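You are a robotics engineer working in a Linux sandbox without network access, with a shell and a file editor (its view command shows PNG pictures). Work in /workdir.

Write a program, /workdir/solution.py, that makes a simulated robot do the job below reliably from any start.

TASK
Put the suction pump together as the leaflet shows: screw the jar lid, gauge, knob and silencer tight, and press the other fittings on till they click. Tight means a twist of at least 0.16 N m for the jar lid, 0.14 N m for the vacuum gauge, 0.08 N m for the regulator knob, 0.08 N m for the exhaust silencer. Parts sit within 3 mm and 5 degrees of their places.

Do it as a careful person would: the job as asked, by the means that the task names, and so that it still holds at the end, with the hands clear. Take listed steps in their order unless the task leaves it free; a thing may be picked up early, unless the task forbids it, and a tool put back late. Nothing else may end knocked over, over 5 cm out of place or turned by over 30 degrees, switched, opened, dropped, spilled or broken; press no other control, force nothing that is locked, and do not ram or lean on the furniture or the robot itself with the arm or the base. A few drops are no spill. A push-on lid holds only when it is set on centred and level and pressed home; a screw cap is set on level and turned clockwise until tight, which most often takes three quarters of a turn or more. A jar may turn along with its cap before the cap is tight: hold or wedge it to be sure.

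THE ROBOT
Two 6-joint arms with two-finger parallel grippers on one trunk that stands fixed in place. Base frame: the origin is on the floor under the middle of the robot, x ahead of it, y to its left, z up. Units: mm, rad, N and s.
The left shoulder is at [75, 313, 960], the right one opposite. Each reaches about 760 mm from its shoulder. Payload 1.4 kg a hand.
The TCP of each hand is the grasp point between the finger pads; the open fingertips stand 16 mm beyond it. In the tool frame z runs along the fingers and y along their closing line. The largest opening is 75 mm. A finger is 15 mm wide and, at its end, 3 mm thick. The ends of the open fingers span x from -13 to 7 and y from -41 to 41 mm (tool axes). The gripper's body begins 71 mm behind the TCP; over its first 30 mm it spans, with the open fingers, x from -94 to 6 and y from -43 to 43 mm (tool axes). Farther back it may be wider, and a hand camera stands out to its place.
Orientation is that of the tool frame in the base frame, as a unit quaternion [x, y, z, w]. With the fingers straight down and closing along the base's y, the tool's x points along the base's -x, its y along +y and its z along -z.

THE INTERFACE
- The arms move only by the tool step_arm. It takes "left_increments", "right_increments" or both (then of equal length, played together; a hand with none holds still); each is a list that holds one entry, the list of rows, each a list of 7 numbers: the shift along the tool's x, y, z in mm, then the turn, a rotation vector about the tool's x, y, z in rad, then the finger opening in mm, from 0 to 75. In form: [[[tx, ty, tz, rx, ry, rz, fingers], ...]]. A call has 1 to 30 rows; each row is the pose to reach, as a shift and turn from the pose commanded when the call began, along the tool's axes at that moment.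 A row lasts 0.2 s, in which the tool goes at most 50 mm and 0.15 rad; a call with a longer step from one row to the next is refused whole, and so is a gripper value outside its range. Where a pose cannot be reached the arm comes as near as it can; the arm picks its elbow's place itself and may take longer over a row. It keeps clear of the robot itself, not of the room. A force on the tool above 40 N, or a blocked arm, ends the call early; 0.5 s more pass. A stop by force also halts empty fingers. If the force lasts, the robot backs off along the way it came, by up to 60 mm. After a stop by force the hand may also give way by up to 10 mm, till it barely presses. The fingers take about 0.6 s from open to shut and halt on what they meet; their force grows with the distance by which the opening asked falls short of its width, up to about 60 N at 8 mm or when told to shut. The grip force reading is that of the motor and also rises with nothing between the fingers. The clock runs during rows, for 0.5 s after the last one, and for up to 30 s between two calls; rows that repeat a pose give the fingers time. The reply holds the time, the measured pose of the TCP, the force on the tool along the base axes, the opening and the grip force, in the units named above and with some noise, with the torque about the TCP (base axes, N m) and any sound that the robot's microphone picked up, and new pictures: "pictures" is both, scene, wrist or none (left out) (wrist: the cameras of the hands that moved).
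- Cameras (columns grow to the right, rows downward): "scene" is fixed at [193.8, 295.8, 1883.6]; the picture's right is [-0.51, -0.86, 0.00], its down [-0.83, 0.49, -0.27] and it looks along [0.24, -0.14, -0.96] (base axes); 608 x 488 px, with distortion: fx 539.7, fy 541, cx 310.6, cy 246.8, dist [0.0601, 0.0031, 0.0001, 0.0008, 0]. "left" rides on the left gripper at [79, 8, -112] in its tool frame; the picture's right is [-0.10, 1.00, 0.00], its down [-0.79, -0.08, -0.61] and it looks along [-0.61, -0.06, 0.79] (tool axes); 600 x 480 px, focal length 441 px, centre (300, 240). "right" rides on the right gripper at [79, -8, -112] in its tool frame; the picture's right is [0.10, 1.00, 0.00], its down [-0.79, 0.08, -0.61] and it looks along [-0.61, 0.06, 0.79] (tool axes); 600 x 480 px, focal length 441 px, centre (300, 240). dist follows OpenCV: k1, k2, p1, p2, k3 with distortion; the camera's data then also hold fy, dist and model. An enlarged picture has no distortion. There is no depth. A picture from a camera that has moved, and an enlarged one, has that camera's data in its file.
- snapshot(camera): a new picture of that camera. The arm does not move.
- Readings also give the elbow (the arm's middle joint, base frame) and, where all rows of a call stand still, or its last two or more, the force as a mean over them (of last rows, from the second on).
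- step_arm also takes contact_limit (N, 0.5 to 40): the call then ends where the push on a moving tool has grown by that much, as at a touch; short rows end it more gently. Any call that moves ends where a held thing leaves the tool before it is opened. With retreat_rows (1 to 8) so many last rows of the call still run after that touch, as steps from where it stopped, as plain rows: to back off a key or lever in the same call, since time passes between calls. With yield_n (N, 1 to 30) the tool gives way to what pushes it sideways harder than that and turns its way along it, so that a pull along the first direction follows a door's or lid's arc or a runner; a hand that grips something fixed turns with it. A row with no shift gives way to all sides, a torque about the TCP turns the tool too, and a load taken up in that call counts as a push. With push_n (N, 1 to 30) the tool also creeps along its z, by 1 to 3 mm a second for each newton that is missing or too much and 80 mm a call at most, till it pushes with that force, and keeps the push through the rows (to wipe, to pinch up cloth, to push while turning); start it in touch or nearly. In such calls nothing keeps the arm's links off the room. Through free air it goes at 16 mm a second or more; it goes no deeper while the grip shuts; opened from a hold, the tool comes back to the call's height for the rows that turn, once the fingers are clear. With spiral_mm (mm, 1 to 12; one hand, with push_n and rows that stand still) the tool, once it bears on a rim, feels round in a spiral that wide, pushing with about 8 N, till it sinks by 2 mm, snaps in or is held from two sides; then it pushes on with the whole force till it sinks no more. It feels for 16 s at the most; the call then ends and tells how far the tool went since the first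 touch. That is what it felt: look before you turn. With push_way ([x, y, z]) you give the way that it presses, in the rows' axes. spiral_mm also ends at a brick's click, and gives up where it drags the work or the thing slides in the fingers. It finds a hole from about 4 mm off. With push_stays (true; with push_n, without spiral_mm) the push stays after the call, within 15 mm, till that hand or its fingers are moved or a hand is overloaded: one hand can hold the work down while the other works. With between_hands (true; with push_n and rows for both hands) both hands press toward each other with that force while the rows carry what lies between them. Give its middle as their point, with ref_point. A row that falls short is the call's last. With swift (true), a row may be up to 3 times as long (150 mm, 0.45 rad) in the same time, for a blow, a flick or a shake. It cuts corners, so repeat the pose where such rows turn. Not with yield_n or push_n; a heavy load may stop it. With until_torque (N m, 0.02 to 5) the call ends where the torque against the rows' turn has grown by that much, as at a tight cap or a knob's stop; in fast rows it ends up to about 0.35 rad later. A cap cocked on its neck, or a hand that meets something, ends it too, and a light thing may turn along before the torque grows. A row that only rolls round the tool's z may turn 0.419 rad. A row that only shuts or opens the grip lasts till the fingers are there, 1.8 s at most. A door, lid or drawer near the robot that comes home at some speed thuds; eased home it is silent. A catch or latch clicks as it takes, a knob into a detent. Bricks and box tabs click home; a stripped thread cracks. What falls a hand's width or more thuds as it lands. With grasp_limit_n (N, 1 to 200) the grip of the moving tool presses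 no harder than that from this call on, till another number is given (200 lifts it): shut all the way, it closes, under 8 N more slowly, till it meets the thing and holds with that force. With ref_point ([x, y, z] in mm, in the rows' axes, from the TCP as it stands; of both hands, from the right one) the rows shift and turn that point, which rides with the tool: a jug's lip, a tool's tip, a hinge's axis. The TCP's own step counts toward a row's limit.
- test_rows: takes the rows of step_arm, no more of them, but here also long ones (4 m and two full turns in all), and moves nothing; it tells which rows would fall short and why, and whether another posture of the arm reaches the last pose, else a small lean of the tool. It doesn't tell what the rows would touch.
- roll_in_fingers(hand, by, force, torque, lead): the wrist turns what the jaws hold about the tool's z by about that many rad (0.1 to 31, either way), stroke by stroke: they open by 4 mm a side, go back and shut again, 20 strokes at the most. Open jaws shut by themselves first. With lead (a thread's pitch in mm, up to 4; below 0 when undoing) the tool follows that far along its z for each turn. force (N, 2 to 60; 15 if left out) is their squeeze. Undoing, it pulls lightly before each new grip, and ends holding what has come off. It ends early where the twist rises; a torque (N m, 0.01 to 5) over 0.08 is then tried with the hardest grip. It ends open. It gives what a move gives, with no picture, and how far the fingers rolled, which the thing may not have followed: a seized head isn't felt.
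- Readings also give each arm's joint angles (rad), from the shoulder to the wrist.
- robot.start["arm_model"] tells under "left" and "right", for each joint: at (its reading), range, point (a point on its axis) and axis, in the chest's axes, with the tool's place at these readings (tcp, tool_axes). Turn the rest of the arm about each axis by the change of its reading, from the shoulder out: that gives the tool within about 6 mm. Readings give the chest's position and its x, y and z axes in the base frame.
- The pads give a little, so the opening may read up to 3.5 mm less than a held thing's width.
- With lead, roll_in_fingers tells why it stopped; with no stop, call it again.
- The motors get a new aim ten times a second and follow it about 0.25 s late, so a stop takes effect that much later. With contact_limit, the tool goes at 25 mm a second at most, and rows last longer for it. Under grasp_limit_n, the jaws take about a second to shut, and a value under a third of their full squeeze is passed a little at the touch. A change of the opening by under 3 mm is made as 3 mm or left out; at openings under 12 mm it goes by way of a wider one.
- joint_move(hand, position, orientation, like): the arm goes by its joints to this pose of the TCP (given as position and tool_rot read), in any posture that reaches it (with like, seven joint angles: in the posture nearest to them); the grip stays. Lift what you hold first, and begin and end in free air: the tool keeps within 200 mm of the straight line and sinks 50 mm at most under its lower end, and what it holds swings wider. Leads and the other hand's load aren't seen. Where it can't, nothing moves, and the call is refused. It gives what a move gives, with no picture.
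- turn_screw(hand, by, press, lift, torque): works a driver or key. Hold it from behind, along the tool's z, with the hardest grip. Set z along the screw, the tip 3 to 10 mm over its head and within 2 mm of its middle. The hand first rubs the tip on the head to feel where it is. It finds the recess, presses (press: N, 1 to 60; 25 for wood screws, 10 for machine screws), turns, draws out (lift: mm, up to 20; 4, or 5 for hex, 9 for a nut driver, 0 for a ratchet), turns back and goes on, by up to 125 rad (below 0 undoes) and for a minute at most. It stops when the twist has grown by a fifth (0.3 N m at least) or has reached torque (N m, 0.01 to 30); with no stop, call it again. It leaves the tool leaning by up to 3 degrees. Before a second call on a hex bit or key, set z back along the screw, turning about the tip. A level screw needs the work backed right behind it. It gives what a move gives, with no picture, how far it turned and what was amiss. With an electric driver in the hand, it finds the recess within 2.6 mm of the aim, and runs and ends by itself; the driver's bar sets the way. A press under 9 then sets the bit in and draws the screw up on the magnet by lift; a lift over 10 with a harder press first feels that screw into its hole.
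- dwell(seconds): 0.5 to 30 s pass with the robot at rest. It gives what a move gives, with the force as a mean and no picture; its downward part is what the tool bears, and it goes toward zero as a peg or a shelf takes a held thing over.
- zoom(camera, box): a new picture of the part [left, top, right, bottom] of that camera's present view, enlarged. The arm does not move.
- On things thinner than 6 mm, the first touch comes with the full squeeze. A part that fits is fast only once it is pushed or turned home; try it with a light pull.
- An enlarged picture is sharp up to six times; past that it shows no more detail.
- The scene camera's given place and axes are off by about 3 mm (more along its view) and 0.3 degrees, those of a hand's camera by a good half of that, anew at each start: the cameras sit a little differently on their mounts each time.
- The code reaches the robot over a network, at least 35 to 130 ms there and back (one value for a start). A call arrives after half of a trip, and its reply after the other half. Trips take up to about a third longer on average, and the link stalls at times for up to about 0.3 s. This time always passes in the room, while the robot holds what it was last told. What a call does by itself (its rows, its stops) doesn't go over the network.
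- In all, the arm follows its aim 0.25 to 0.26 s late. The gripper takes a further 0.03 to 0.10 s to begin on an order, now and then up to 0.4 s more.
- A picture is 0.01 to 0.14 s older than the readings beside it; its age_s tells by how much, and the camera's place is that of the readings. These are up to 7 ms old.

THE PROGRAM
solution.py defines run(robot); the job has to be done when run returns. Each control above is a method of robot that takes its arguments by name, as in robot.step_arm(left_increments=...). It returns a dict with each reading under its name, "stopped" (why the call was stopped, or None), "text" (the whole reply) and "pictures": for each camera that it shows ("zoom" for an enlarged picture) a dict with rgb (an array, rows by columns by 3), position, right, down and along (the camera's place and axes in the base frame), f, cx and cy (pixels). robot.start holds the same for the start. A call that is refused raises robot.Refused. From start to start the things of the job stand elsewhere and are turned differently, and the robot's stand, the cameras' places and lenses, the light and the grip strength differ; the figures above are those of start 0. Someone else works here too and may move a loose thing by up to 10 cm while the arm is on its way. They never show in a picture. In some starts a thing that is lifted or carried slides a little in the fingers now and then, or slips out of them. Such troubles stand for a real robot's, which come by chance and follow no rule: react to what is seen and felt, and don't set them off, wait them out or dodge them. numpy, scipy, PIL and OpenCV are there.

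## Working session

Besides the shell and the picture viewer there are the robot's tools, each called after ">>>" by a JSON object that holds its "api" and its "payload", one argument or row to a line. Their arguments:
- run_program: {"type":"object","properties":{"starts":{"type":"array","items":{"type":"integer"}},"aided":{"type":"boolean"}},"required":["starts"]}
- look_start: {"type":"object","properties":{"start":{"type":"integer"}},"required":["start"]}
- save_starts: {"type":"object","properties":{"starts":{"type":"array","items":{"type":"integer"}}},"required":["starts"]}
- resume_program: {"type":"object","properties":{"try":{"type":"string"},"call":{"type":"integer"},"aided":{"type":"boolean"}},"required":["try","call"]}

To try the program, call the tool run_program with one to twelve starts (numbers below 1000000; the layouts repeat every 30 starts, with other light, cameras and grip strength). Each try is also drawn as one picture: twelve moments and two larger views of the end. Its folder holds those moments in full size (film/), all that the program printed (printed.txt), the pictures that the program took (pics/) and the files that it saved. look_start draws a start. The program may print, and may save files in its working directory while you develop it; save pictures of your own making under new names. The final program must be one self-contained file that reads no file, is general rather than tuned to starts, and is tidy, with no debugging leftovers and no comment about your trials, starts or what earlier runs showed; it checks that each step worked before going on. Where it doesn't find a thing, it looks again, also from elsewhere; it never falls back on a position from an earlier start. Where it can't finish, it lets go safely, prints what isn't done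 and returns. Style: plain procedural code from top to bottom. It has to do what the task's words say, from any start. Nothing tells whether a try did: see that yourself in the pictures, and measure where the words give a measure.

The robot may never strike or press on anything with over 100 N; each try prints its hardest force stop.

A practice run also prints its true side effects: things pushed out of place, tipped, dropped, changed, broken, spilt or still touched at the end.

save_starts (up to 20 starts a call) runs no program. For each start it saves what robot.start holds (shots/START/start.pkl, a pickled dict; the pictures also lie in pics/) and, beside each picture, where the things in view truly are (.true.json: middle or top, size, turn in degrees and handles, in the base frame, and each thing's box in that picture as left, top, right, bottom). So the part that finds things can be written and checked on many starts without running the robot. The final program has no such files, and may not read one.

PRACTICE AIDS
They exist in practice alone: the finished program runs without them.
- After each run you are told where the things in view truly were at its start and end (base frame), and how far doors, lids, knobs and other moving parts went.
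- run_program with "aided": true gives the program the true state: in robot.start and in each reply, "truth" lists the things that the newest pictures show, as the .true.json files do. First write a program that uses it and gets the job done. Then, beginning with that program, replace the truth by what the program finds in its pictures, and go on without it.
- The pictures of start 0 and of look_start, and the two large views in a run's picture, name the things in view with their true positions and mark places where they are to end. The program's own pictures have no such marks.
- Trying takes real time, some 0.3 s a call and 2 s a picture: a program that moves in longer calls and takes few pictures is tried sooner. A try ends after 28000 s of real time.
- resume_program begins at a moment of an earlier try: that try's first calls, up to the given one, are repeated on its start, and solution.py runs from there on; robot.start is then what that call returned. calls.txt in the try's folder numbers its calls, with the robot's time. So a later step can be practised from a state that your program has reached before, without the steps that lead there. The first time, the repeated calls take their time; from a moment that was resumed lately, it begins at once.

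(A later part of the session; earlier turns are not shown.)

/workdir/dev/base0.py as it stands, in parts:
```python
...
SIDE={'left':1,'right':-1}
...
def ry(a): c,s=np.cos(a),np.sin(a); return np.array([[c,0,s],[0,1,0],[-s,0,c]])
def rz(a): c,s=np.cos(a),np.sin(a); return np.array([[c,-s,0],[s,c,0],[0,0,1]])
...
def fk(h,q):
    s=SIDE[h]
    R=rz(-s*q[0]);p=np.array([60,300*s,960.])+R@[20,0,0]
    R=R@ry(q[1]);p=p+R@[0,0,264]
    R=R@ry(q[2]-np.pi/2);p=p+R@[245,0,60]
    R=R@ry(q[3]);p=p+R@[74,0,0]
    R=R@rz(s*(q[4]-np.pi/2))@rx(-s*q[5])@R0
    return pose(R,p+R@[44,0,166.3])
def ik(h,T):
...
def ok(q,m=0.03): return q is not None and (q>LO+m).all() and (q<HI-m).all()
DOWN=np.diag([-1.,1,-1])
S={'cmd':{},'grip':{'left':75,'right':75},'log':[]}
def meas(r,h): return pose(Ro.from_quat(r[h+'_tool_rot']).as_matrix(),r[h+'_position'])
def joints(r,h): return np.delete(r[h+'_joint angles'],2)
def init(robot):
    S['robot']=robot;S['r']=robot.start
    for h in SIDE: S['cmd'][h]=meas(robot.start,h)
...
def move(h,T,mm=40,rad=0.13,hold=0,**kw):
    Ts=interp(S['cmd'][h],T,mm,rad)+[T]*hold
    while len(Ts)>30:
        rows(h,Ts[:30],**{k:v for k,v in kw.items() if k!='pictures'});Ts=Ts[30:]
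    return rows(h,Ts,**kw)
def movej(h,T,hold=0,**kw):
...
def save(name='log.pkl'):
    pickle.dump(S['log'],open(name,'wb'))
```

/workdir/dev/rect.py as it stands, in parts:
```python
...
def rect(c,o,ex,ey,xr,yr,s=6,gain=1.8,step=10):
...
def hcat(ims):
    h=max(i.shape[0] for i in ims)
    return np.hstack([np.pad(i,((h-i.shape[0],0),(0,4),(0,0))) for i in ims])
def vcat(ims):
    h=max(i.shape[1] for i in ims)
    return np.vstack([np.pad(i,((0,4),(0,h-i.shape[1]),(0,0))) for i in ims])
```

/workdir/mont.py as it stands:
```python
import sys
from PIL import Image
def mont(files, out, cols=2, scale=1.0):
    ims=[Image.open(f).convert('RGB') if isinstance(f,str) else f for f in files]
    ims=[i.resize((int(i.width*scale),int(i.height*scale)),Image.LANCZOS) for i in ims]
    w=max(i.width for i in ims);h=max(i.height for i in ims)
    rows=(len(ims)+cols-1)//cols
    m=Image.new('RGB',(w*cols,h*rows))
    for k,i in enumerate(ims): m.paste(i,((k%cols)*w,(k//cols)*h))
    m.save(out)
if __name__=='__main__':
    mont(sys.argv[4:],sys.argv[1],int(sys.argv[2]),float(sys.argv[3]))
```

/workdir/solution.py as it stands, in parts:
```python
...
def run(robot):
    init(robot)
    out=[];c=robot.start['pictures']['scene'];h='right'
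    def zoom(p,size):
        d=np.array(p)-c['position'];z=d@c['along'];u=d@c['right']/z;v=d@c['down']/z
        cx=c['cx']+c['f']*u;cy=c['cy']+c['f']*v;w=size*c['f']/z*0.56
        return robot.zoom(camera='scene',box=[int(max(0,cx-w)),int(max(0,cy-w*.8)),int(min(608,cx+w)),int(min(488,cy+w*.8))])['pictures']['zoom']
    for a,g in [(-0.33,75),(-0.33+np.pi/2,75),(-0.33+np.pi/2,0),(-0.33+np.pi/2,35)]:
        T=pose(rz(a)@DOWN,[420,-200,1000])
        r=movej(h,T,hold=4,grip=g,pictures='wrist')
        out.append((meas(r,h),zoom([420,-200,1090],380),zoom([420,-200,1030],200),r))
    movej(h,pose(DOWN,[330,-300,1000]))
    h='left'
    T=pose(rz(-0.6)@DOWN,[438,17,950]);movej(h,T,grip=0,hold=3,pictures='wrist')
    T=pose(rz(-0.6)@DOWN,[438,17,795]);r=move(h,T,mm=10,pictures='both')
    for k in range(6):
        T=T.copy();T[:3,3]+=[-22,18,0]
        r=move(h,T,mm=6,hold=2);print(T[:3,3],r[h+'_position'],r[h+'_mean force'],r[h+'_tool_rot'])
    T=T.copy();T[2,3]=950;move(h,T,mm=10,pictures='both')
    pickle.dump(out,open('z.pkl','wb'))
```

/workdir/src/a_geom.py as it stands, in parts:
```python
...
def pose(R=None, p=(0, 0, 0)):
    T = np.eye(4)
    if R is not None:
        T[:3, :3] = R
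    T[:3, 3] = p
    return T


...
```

>>> {"api": "run_program", "payload": {
  "starts": [4],
  "aided": true
}}

```text
start 4: the program crashed; ended at 12 s after 13 calls; force stops 0; side effects: none; picture: runs/006_start4/film.png
truly, at the start (base frame, mm): pump unit middle [524.0, -1.0, 799.0], turned -12.0 degrees; collection jar middle [594.0, 403.0, 794.0], turned -99.0 degrees; float ball middle [474.0, 255.0, 753.0], turned -99.0 degrees; jar gasket middle [488.0, 339.0, 756.0], turned -99.0 degrees; wand holster middle [595.0, 296.0, 786.0], turned -11.0 degrees; suction wand middle [553.0, -385.0, 813.0], turned -90.0 degrees; jar lid middle [496.0, 419.0, 764.0], turned -99.0 degrees; patient elbow middle [383.0, 296.0, 757.0], turned -99.0 degrees; bacteria filter middle [458.0, -215.0, 768.0], turned -90.0 degrees; link pipe middle [355.0, -230.0, 752.0], turned -31.0 degrees; vacuum gauge middle [495.0, -306.0, 759.0], turned 158.0 degrees; regulator knob middle [333.0, -390.0, 758.0], turned 81.0 degrees; exhaust silencer middle [414.0, -408.0, 757.0], turned 84.0 degrees; carrying handle middle [577.0, -336.0, 766.0], turned -67.0 degrees; fittings tray middle [453.0, -300.0, 762.0], turned -90.0 degrees; jar tray middle [493.0, 338.0, 752.0], turned -99.0 degrees
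truly, at the end (base frame, mm): pump unit middle [524.0, -1.0, 799.0], turned -12.0 degrees; collection jar middle [594.0, 403.0, 794.0], turned -99.0 degrees; float ball middle [474.0, 255.0, 753.0], turned -99.0 degrees; jar gasket middle [488.0, 339.0, 756.0], turned -99.0 degrees; wand holster middle [595.0, 296.0, 786.0], turned -11.0 degrees; suction wand middle [553.0, -385.0, 813.0], turned -90.0 degrees; jar lid middle [496.0, 419.0, 764.0], turned -99.0 degrees; patient elbow middle [383.0, 296.0, 757.0], turned -99.0 degrees; bacteria filter middle [458.0, -215.0, 768.0], turned -90.0 degrees; link pipe middle [355.0, -230.0, 752.0], turned -31.0 degrees; vacuum gauge middle [495.0, -306.0, 759.0], turned 158.0 degrees; regulator knob middle [333.0, -390.0, 758.0], turned 81.0 degrees; exhaust silencer middle [414.0, -408.0, 757.0], turned 84.0 degrees; carrying handle middle [577.0, -336.0, 766.0], turned -67.0 degrees; fittings tray middle [453.0, -300.0, 762.0], turned -90.0 degrees; jar tray middle [493.0, 338.0, 752.0], turned -99.0 degrees
Traceback (most recent call last):
  File "solution.py", line 16, in run
    T=pose(rz(-0.6)@DOWN,[438,17,950]);movej(h,T,grip=0,hold=3,pictures='wrist')
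                                       ~~~~~^^^^^^^^^^^^^^^^^^^^^^^^^^^^^^^^^^^^
  File "/workdir/dev/base0.py", line 69, in movej
    Ts=[fk(h,qa+(qb-qa)*k/n) for k in range(n+1)]
                 ~~^~~
TypeError: unsupported operand type(s) for -: 'NoneType' and 'float'
```

```bash
cd /workdir; python3 - <<'EOF'
import sys;sys.path.insert(0,'dev')
from rect import *
o=pickle.load(open('runs/006_start4/z.pkl','rb'))
def f(k,i,ax,xr,yr,s,step):
    T=o[k][0];return rect(o[k][i],T[:3,3],T[:3,ax],-T[:3,2],xr,yr,s,3,step)
a=hcat([f(0,1,0,(-140,110),(-30,250),2.6,20),f(1,1,1,(-110,110),(-30,250),2.6,20),f(2,2,1,(-70,70),(-30,100),4,10)])
b=hcat([f(0,2,0,(-100,30),(-30,100),5,10),f(1,2,1,(-95,95),(-30,100),5,10)])
Image.fromarray(vcat([a,b])).save('v/a.png')
EOF
```

```text
Traceback (most recent call last):
  File "<stdin>", line 3, in <module>
FileNotFoundError: [Errno 2] No such file or directory: 'runs/006_start4/z.pkl'
```

View /workdir/v/a.png

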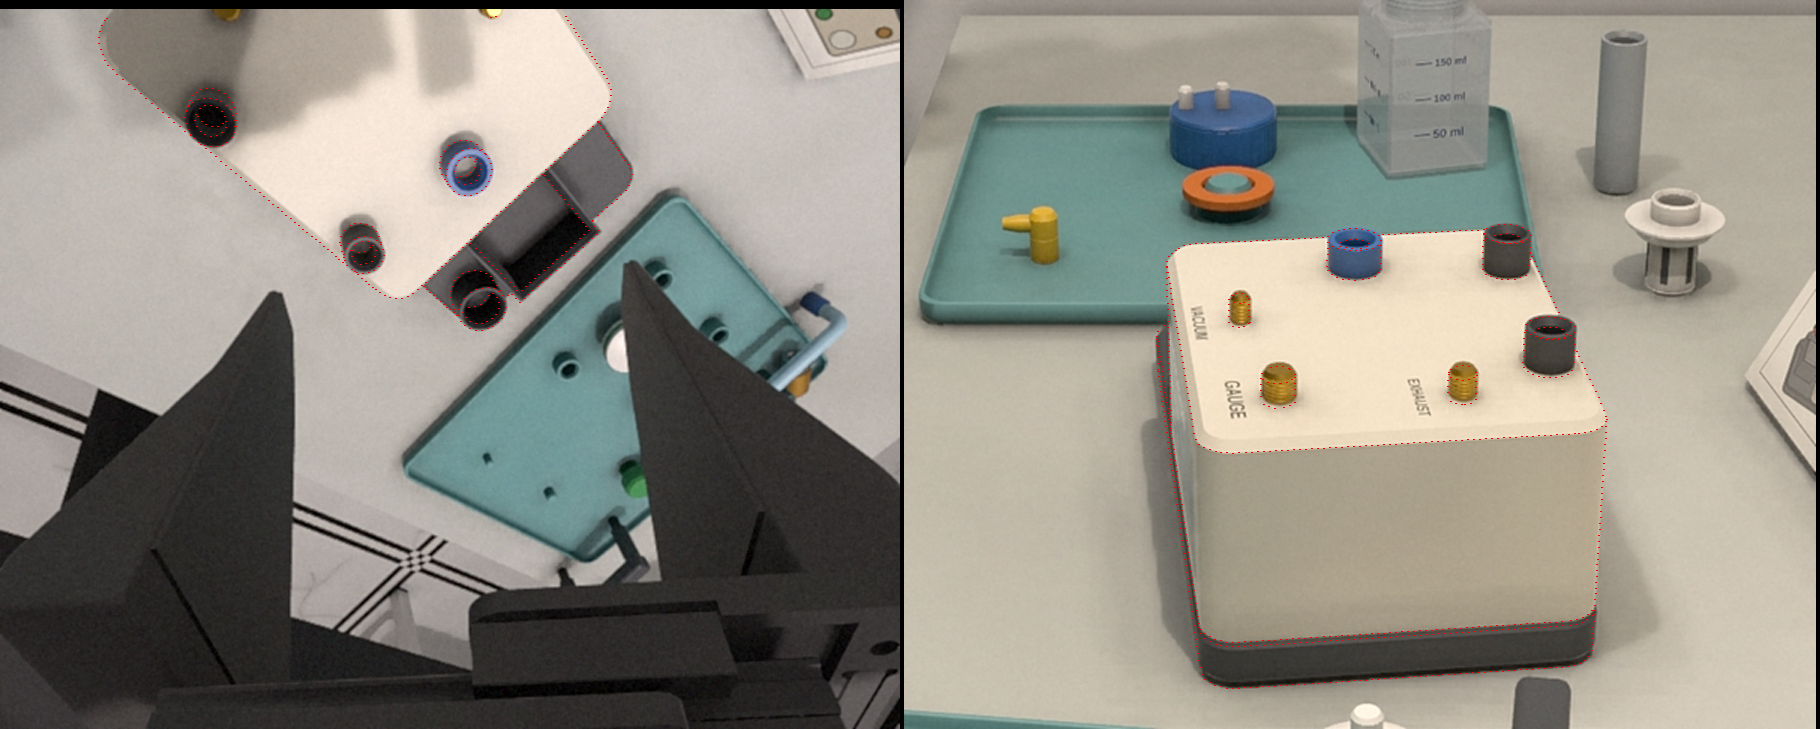

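```bash
cd /workdir; python3 - <<'EOF'
s=open('solution.py').read()
s=s.replace("T=pose(rz(-0.6)@DOWN,[438,17,950])","T=pose(rz(-0.6)@ry(-0.25)@DOWN,[430,20,920])").replace("T=pose(rz(-0.6)@DOWN,[438,17,795])","T=pose(rz(-0.6)@ry(-0.25)@DOWN,[430,20,795])")
open('solution.py','w').write(s)
EOF
cat > dev/g1.py <<'EOF'
import sys;sys.path.insert(0,'dev')
from rect import *
o=pickle.load(open('runs/007_start4/z.pkl','rb'))
def f(k,i,ax,xr,yr,s,step):
    T=o[k][0];return rect(o[k][i],T[:3,3],T[:3,ax],-T[:3,2],xr,yr,s,3,step)
a=hcat([f(0,1,0,(-140,110),(-30,250),2.6,20),f(1,1,1,(-110,110),(-30,250),2.6,20),f(2,2,1,(-70,70),(-30,100),4,10)])
b=hcat([f(0,2,0,(-100,30),(-30,100),5,10),f(1,2,1,(-95,95),(-30,100),5,10)])
Image.fromarray(vcat([a,b])).save('v/a.png')
EOF
```

```text
(no output)
```

>>> {"api": "run_program", "payload": {
  "starts": [4],
  "aided": true
}}

```text
start 4: the program ran to its end; ended at 34 s after 22 calls; force stops 0; side effects: none; picture: runs/007_start4/film.png
truly, at the start (base frame, mm): pump unit middle [524.0, -1.0, 799.0], turned -12.0 degrees; collection jar middle [594.0, 403.0, 794.0], turned -99.0 degrees; float ball middle [474.0, 255.0, 753.0], turned -99.0 degrees; jar gasket middle [488.0, 339.0, 756.0], turned -99.0 degrees; wand holster middle [595.0, 296.0, 786.0], turned -11.0 degrees; suction wand middle [553.0, -385.0, 813.0], turned -90.0 degrees; jar lid middle [496.0, 419.0, 764.0], turned -99.0 degrees; patient elbow middle [383.0, 296.0, 757.0], turned -99.0 degrees; bacteria filter middle [458.0, -215.0, 768.0], turned -90.0 degrees; link pipe middle [355.0, -230.0, 752.0], turned -31.0 degrees; vacuum gauge middle [495.0, -306.0, 759.0], turned 158.0 degrees; regulator knob middle [333.0, -390.0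, 758.0], turned 81.0 degrees; exhaust silencer middle [414.0, -408.0, 757.0], turned 84.0 degrees; carrying handle middle [577.0, -336.0, 766.0], turned -67.0 degrees; fittings tray middle [453.0, -300.0, 762.0], turned -90.0 degrees; jar tray middle [493.0, 338.0, 752.0], turned -99.0 degrees
truly, at the end (base frame, mm): pump unit middle [519.0, 3.0, 799.0], turned -14.0 degrees; collection jar middle [594.0, 403.0, 794.0], turned -99.0 degrees; float cage middle [621.0, 162.0, 764.0], turned 173.0 degrees; float ball middle [474.0, 255.0, 753.0], turned -99.0 degrees; jar gasket middle [488.0, 339.0, 756.0], turned -99.0 degrees; wand holster middle [595.0, 296.0, 786.0], turned -11.0 degrees; suction wand middle [553.0, -385.0, 813.0], turned -90.0 degrees; jar lid middle [496.0, 419.0, 764.0], turned -99.0 degrees; patient elbow middle [383.0, 296.0, 757.0], turned -99.0 degrees; bacteria filter middle [458.0, -215.0, 768.0], turned -90.0 degrees; link pipe middle [355.0, -230.0, 752.0], turned -31.0 degrees; vacuum gauge middle [495.0, -306.0, 759.0], turned 158.0 degrees; regulator knob middle [333.0, -390.0, 758.0], turned 81.0 degrees; exhaust silencer middle [414.0, -408.0, 757.0], turned 84.0 degrees; carrying handle middle [577.0, -336.0, 766.0], turned -67.0 degrees; fittings tray middle [453.0, -300.0, 762.0], turned -90.0 degrees
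[408.  38. 795.] [419.1, 24.2, 792.0] [4.02, -4.43, -0.17] [0.299, 0.942, -0.049, 0.142]
[386.  56. 795.] [416.9, 28.3, 797.3] [6.89, -5.82, -2.47] [0.294, 0.936, -0.063, 0.185]
[364.  74. 795.] [411.6, 34.5, 807.0] [9.57, -6.59, -3.03] [0.289, 0.928, -0.076, 0.223]
[342.  92. 795.] [347.2, 86.2, 798.1] [4.37, -2.99, 0.24] [0.291, 0.946, -0.04, 0.134]
[320. 110. 795.] [316.1, 110.4, 789.8] [1.46, -2.16, -1.17] [0.29, 0.951, -0.031, 0.106]
[298. 128. 795.] [295.1, 127.4, 789.7] [1.37, -1.89, -0.9] [0.291, 0.95, -0.031, 0.108]
```

```bash
cd /workdir; rm v/a.png; python3 dev/g1.py
```

```text
(no output)
```

View /workdir/v/a.png

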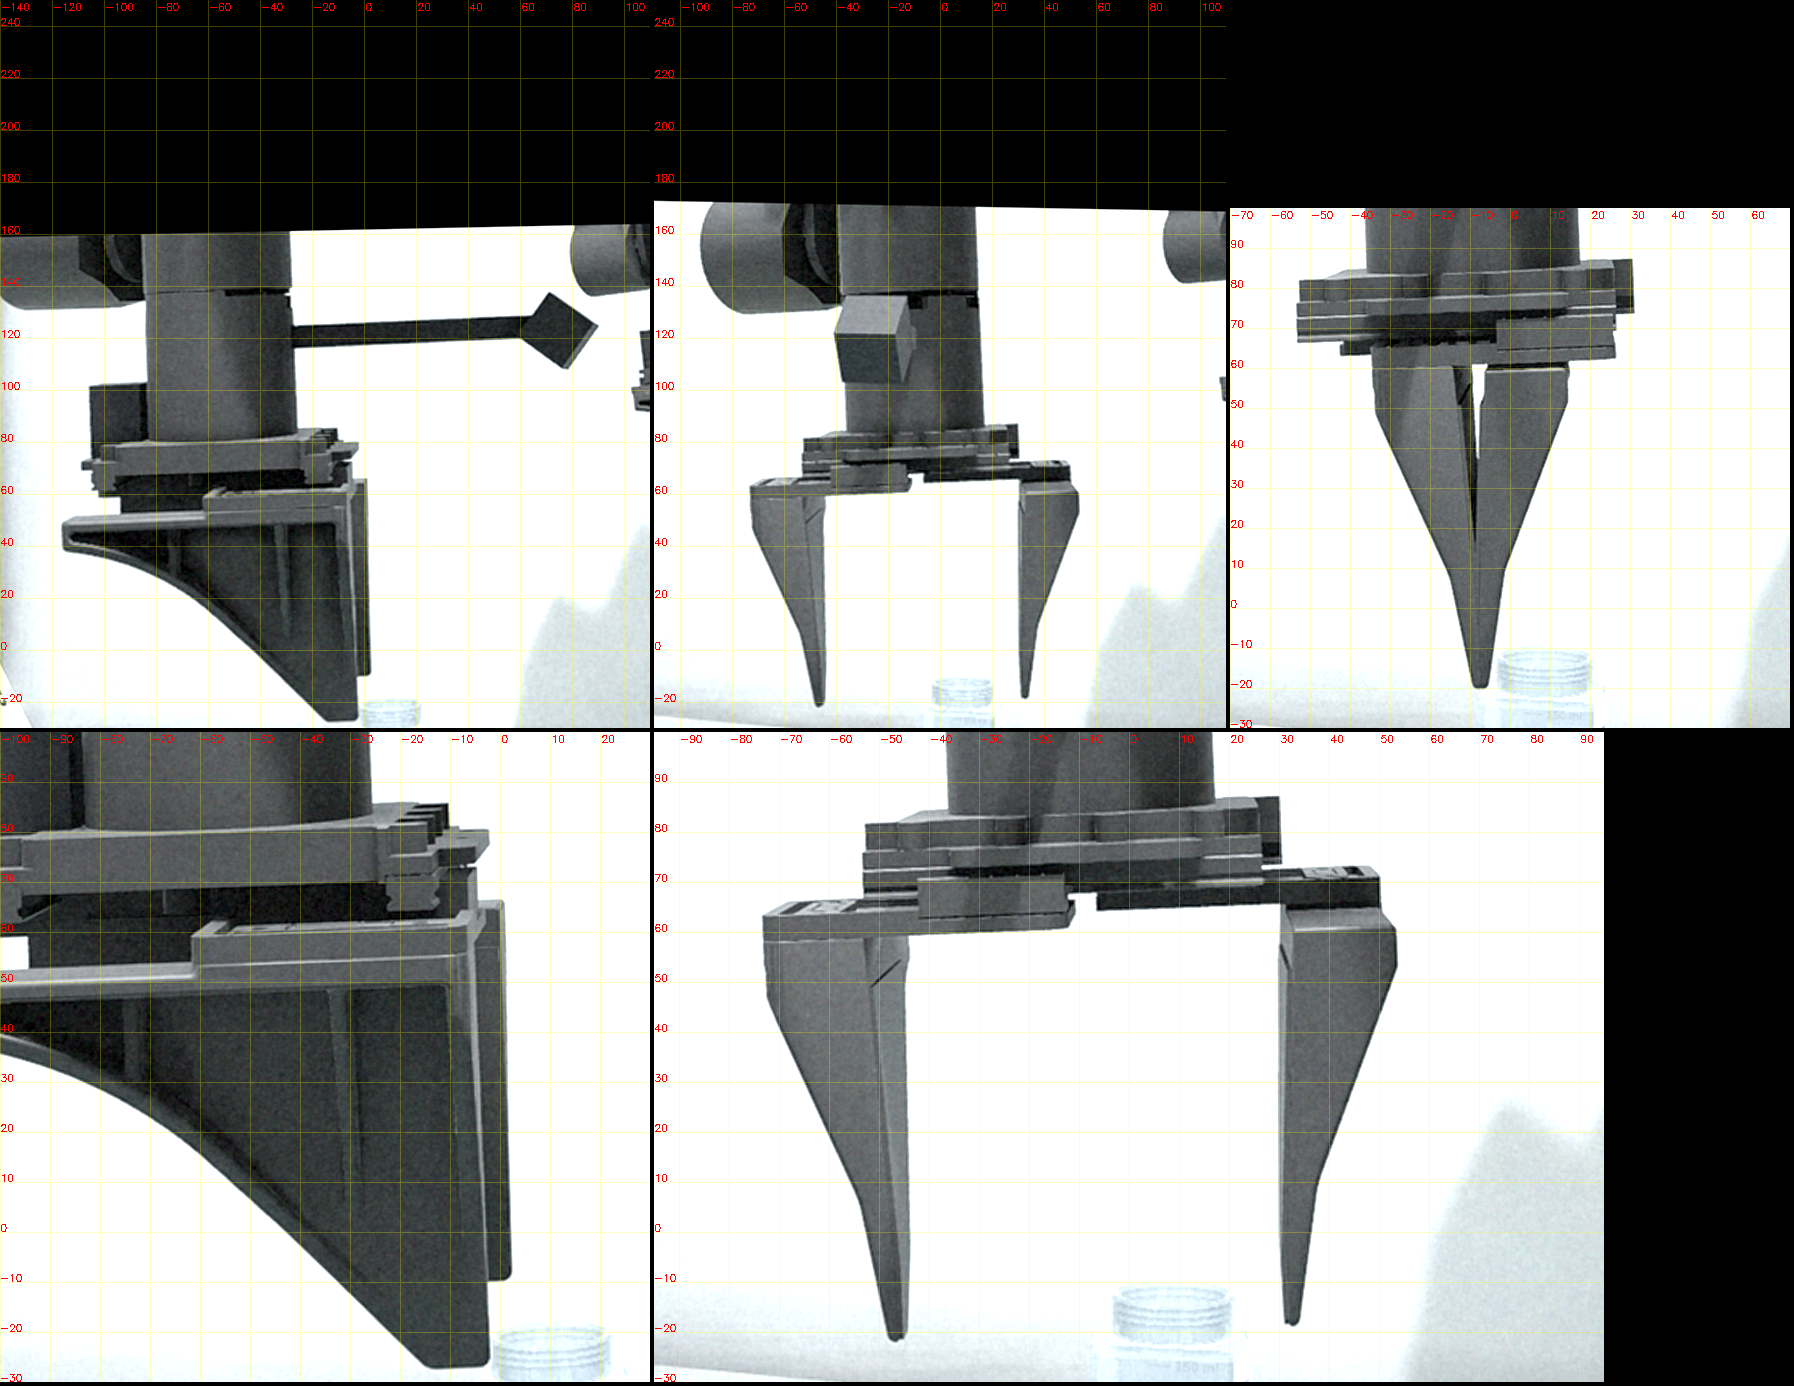

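```bash
cd /workdir; cat > solution.py <<'EOF'
import sys; sys.path.insert(0,'/workdir/dev')
from base0 import *
def run(robot):
    init(robot)
    h='left'
    T=pose(rz(-0.6)@ry(-0.25)@DOWN,[430,20,920]);movej(h,T,grip=0,hold=3,pictures='wrist')
    T=pose(rz(-0.6)@ry(-0.25)@DOWN,[430,20,790]);r=move(h,T,mm=10,pictures='both')
    off=np.zeros(6)
    for k in range(26):
        T=T.copy();T[:3,3]+=[-1.5,5,0] if k>2 else [-5,3,0]
        q=ik(h,T)
        r=move(h,fk(h,q+off),mm=10,hold=2);print(T[:3,3],r[h+'_position'],r[h+'_mean force'],r[h+'_moment'],q+off-joints(r,h))
        off+=0.8*(q-joints(r,h))
    T=meas(r,h);move(h,T,mm=10)
    T=T.copy();T[2,3]=920;move(h,T,mm=10,pictures='both')
    save()
EOF
```

```text
(no output)
```

>>> {"api": "run_program", "payload": {
  "starts": [4],
  "aided": true
}}

```text
start 4: the program ran to its end; ended at 58 s after 31 calls; force stops 0; side effects: none; picture: runs/008_start4/film.png
truly, at the start (base frame, mm): pump unit middle [524.0, -1.0, 799.0], turned -12.0 degrees; collection jar middle [594.0, 403.0, 794.0], turned -99.0 degrees; float ball middle [474.0, 255.0, 753.0], turned -99.0 degrees; jar gasket middle [488.0, 339.0, 756.0], turned -99.0 degrees; wand holster middle [595.0, 296.0, 786.0], turned -11.0 degrees; suction wand middle [553.0, -385.0, 813.0], turned -90.0 degrees; jar lid middle [496.0, 419.0, 764.0], turned -99.0 degrees; patient elbow middle [383.0, 296.0, 757.0], turned -99.0 degrees; bacteria filter middle [458.0, -215.0, 768.0], turned -90.0 degrees; link pipe middle [355.0, -230.0, 752.0], turned -31.0 degrees; vacuum gauge middle [495.0, -306.0, 759.0], turned 158.0 degrees; regulator knob middle [333.0, -390.0, 758.0], turned 81.0 degrees; exhaust silencer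 middle [414.0, -408.0, 757.0], turned 84.0 degrees; carrying handle middle [577.0, -336.0, 766.0], turned -67.0 degrees; fittings tray middle [453.0, -300.0, 762.0], turned -90.0 degrees; jar tray middle [493.0, 338.0, 752.0], turned -99.0 degrees
truly, at the end (base frame, mm): pump unit middle [504.0, 33.0, 799.0], turned -25.0 degrees; collection jar middle [594.0, 403.0, 794.0], turned -99.0 degrees; float ball middle [474.0, 255.0, 753.0], turned -99.0 degrees; jar gasket middle [488.0, 339.0, 756.0], turned -99.0 degrees; wand holster middle [595.0, 296.0, 786.0], turned -11.0 degrees; suction wand middle [553.0, -385.0, 813.0], turned -90.0 degrees; jar lid middle [496.0, 419.0, 764.0], turned -99.0 degrees; patient elbow middle [383.0, 296.0, 757.0], turned -99.0 degrees; bacteria filter middle [458.0, -215.0, 768.0], turned -90.0 degrees; link pipe middle [355.0, -230.0, 752.0], turned -31.0 degrees; vacuum gauge middle [495.0, -306.0, 759.0], turned 158.0 degrees; regulator knob middle [333.0, -390.0, 758.0], turned 81.0 degrees; exhaust silencer middle [414.0, -408.0, 757.0], turned 84.0 degrees; carrying handle middle [577.0, -336.0, 766.0], turned -67.0 degrees; fittings tray middle [453.0, -300.0, 762.0], turned -90.0 degrees
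2 -0.031]
[406.  59. 790.] [415.9, 46.8, 798.6] [6.83, -10.04, -0.08] [-0.04, -0.03, 0.08] [-0.028 -0.001  0.055  0.236  0.071 -0.032]
[404.5  64.  790. ] [415.0, 51.4, 799.7] [7.42, -11.05, 1.61] [-0.12, -0.03, 0.03] [-0.033  0.009  0.067  0.265  0.08  -0.031]
[403.  69. 790.] [413.0, 57.5, 799.0] [8.55, -12.11, 2.32] [-0.07, 0.02, 0.05] [-0.038  0.019  0.075  0.291  0.087 -0.035]
[401.5  74.  790. ] [411.7, 63.8, 799.1] [8.98, -13.12, 3.87] [-0.04, 0.02, 0.07] [-0.04   0.032  0.082  0.32   0.093 -0.033]
[400.  79. 790.] [410.4, 70.1, 799.4] [9.71, -14.22, 5.34] [-0.06, 0.04, 0.05] [-0.039  0.049  0.083  0.351  0.105 -0.035]
[398.5  84.  790. ] [410.2, 70.6, 798.7] [10.32, -16.67, 6.72] [0.02, 0.01, 0.09] [-0.045  0.051  0.106  0.373  0.113 -0.043]
[397.  89. 790.] [408.0, 76.5, 798.7] [11.38, -15.66, 8.08] [-0.12, 0.0, 0.07] [-0.049  0.064  0.111  0.407  0.121 -0.045]
[395.5  94.  790. ] [407.0, 80.6, 797.9] [11.0, -16.65, 9.69] [-0.08, -0.04, 0.08] [-0.056  0.071  0.125  0.437  0.133 -0.047]
[394.  99. 790.] [405.0, 88.9, 797.7] [12.5, -17.37, 10.46] [-0.13, -0.03, 0.06] [-0.056  0.082  0.131  0.466  0.148 -0.047]
STOP stopped in row 4 (left hand): the arm was blocked (hand on something outside); the commanded pose is now the measured one
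[392.5 104.  790. ] [410.5, 92.7, 804.5] [12.12, -18.79, 12.33] [0.0, 0.05, 0.03] [-0.052  0.101  0.149  0.5    0.155 -0.053]
[391. 109. 790.] [411.3, 90.1, 804.3] [1.06, -1.42, 2.98] [0.0, -0.04, 0.03] [-0.061  0.107  0.185  0.533  0.169 -0.055]
[389.5 114.  790. ] [410.0, 90.8, 801.4] [2.38, -2.09, 7.49] [0.0, 0.08, 0.04] [-0.077  0.1    0.229  0.567  0.184 -0.052]
[388. 119. 790.] [409.7, 90.3, 797.5] [3.81, -4.87, 11.44] [0.03, 0.13, 0.06] [-0.096  0.083  0.269  0.625  0.215 -0.046]
[386.5 124.  790. ] [407.1, 91.5, 794.7] [5.16, -7.08, 14.06] [0.1, 0.09, 0.09] [-0.118  0.065  0.301  0.696  0.257 -0.046]
[385. 129. 790.] [406.2, 92.2, 794.3] [7.25, -10.53, 15.68] [0.19, 0.1, 0.13] [-0.143  0.05   0.326  0.788  0.31  -0.045]
[383.5 134.  790. ] [405.0, 93.2, 793.5] [8.55, -14.56, 16.45] [0.11, 0.08, 0.15] [-0.173  0.034  0.345  0.897  0.374 -0.041]
STOP stopped in row 6 (left hand): the arm was blocked (hand on something outside); the commanded pose is now the measured one
[382. 139. 790.] [411.6, 91.4, 800.6] [10.09, -19.36, 15.3] [0.02, 0.04, 0.01] [-0.207  0.028  0.374  1.026  0.439 -0.026]
[380.5 144.  790. ] [410.6, 90.4, 799.7] [0.83, -3.62, 4.07] [0.01, 0.01, 0.04] [-0.251  0.009  0.417  1.144  0.514  0.011]
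```

```bash
cd /workdir
python3 - <<'EOF'
import sys,json;sys.path.insert(0,'dev')
from rect import *
def cam(p):
    c={k:np.array(v) if isinstance(v,list) else v for k,v in json.load(open(p+'.json')).items()};c['rgb']=np.array(Image.open(p+'.png').convert('RGB'));return c
def top(c,o,yaw,xr,yr,s,gain=1.8,step=20):
    a=np.radians(yaw);return rect(c,o,[np.cos(a),np.sin(a),0],[-np.sin(a),np.cos(a),0],xr,yr,s,gain,step)
a=hcat([top(cam('runs/001_start0/pics/009_zoom'),(453,498,744),-91,(-140,140),(-160,160),2.2),top(cam('runs/001_start0/pics/010_zoom'),(437,-109,744),-91,(-140,140),(-160,160),2.2)])
z=pickle.load(open('runs/005_start10/z.pkl','rb'))
t,c=z['carrying handle']
b=hcat([np.clip(c['rgb']*2.2,0,255).astype(np.uint8),np.clip(z['exhaust silencer'][1]['rgb']*2.,0,255).astype(np.uint8)])
Image.fromarray(vcat([a,b])).save('v/a.png')
import glob
for s in range(20):
    d={}
    for f in glob.glob(f'shots/{s}/pics/*.true.json'):
        for t in json.load(open(f))['things']: d[t['name']]=t
    print(s,[(n[:12],d[n]['centre'],d[n]['yaw'])+((d[n]['size'],) if s<3 else ()) for n in d if 'leaflet' in n or 'table' in n or 'bench' in n or 'jar tray' in n])
EOF
```

```text
0 [('jar tray', [450.0, 494.0, 752.0], -91.0, [260.0, 300.0, 24.0])]
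1 [('jar tray', [503.0, 350.0, 752.0], -90.0, [260.0, 300.0, 24.0])]
2 [('jar tray', [396.0, 297.0, 752.0], -89.0, [260.0, 300.0, 24.0])]
3 [('jar tray', [441.0, 445.0, 752.0], -87.0)]
4 [('jar tray', [493.0, 338.0, 752.0], -99.0)]
5 []
6 []
7 [('jar tray', [408.0, 339.0, 752.0], -88.0)]
8 []
9 []
10 [('jar tray', [442.0, 316.0, 752.0], -91.0)]
11 [('jar tray', [394.0, 455.0, 752.0], -91.0)]
12 [('jar tray', [437.0, 422.0, 752.0], -88.0)]
13 []
14 []
15 [('jar tray', [330.0, 421.0, 752.0], -90.0)]
16 []
17 []
18 [('jar tray', [453.0, 350.0, 752.0], -90.0)]
19 []
```

View /workdir/v/a.png

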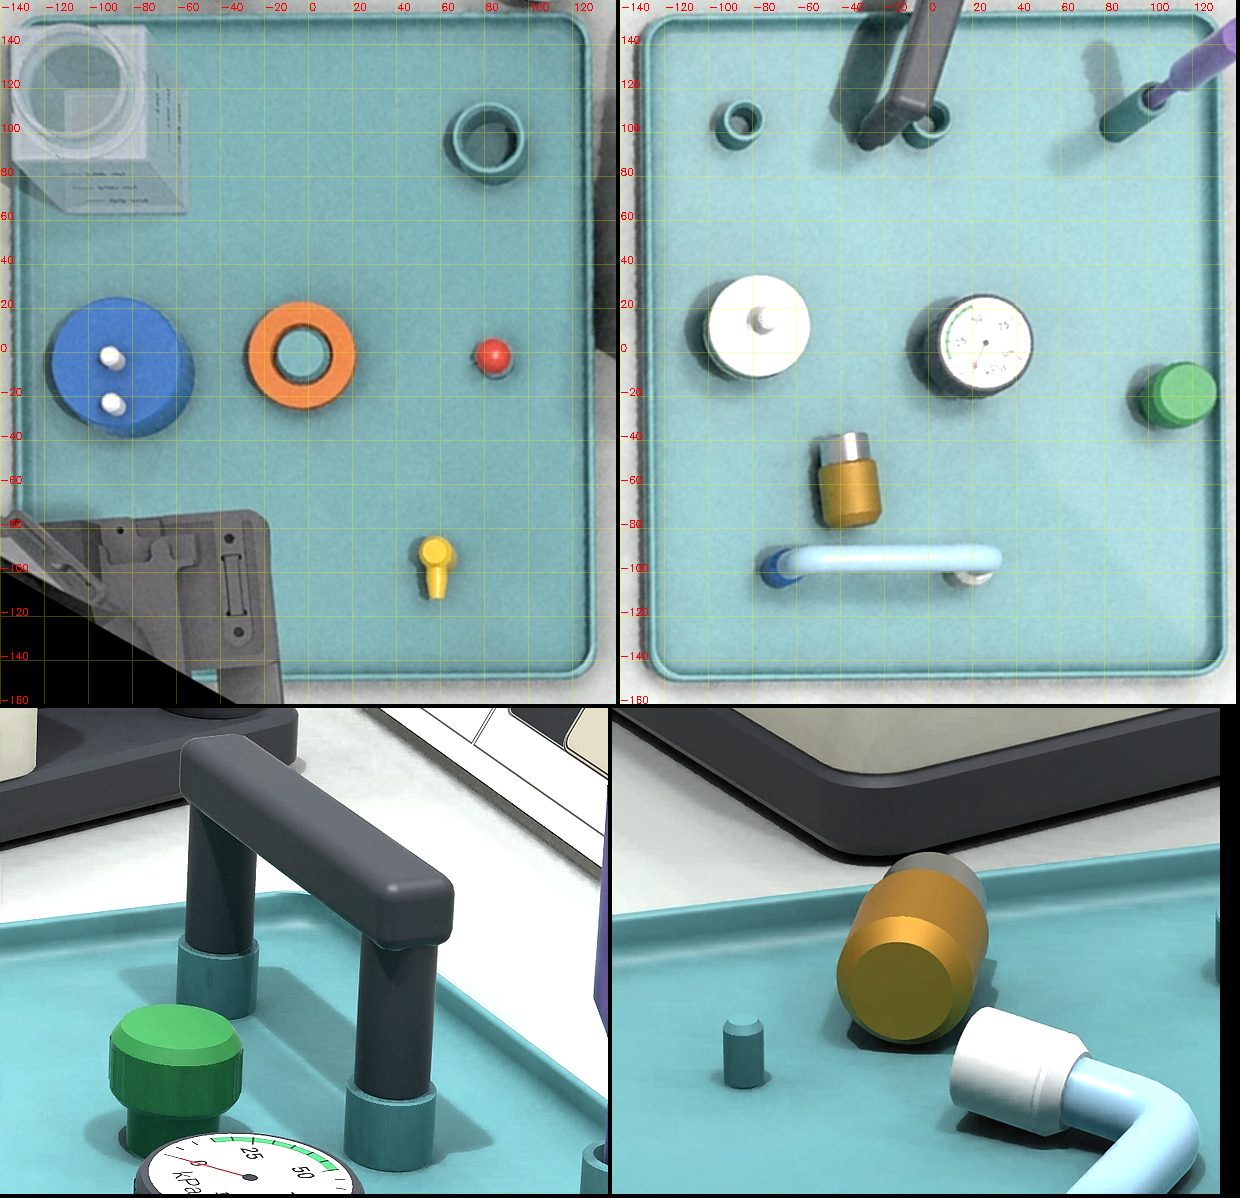

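```bash
cd /workdir; cat > solution.py <<'EOF'
import sys; sys.path.insert(0,'/workdir/dev')
from base0 import *
def run(robot):
    init(robot)
    out=[];truth={t['name']:t for t in robot.start['truth']}
    park={h:pose(rz(SIDE[h]*0.7)@DOWN,[200,SIDE[h]*420,1000]) for h in SIDE}
    movej('right',park['right'])
    V={'left':[(450,395,-60),(450,395,0),(450,395,60),(470,95,-80),(470,95,-30),(450,95,20)],'right':[(440,-215,65),(440,-215,5),(440,-215,-55),(450,85,0),(450,85,40),(440,70,80)]}
    for h in SIDE:
        for x,y,a in V[h]:
            a=np.radians(a)
            for z in range(1010,940,-10):
                T=pose(rz(a)@DOWN,[x-191*np.cos(a),y-191*np.sin(a),z])
                q=ik(h,T)
                if ok(q) and q[2]>0.7: break
            r=movej(h,T,hold=1,grip=0,pictures='wrist');out.append((h,T,r))
            for t in r['truth']: truth[t['name']]=t
        movej(h,pose(DOWN,[380,SIDE[h]*300+80,950]))
        for g in (20,45,75):
            r=move(h,S['cmd'][h],grip=g,pictures='wrist');out.append((h,S['cmd'][h],r))
        movej(h,park[h])
    pickle.dump((truth,out),open('z.pkl','wb'))
EOF
```

```text
(no output)
```

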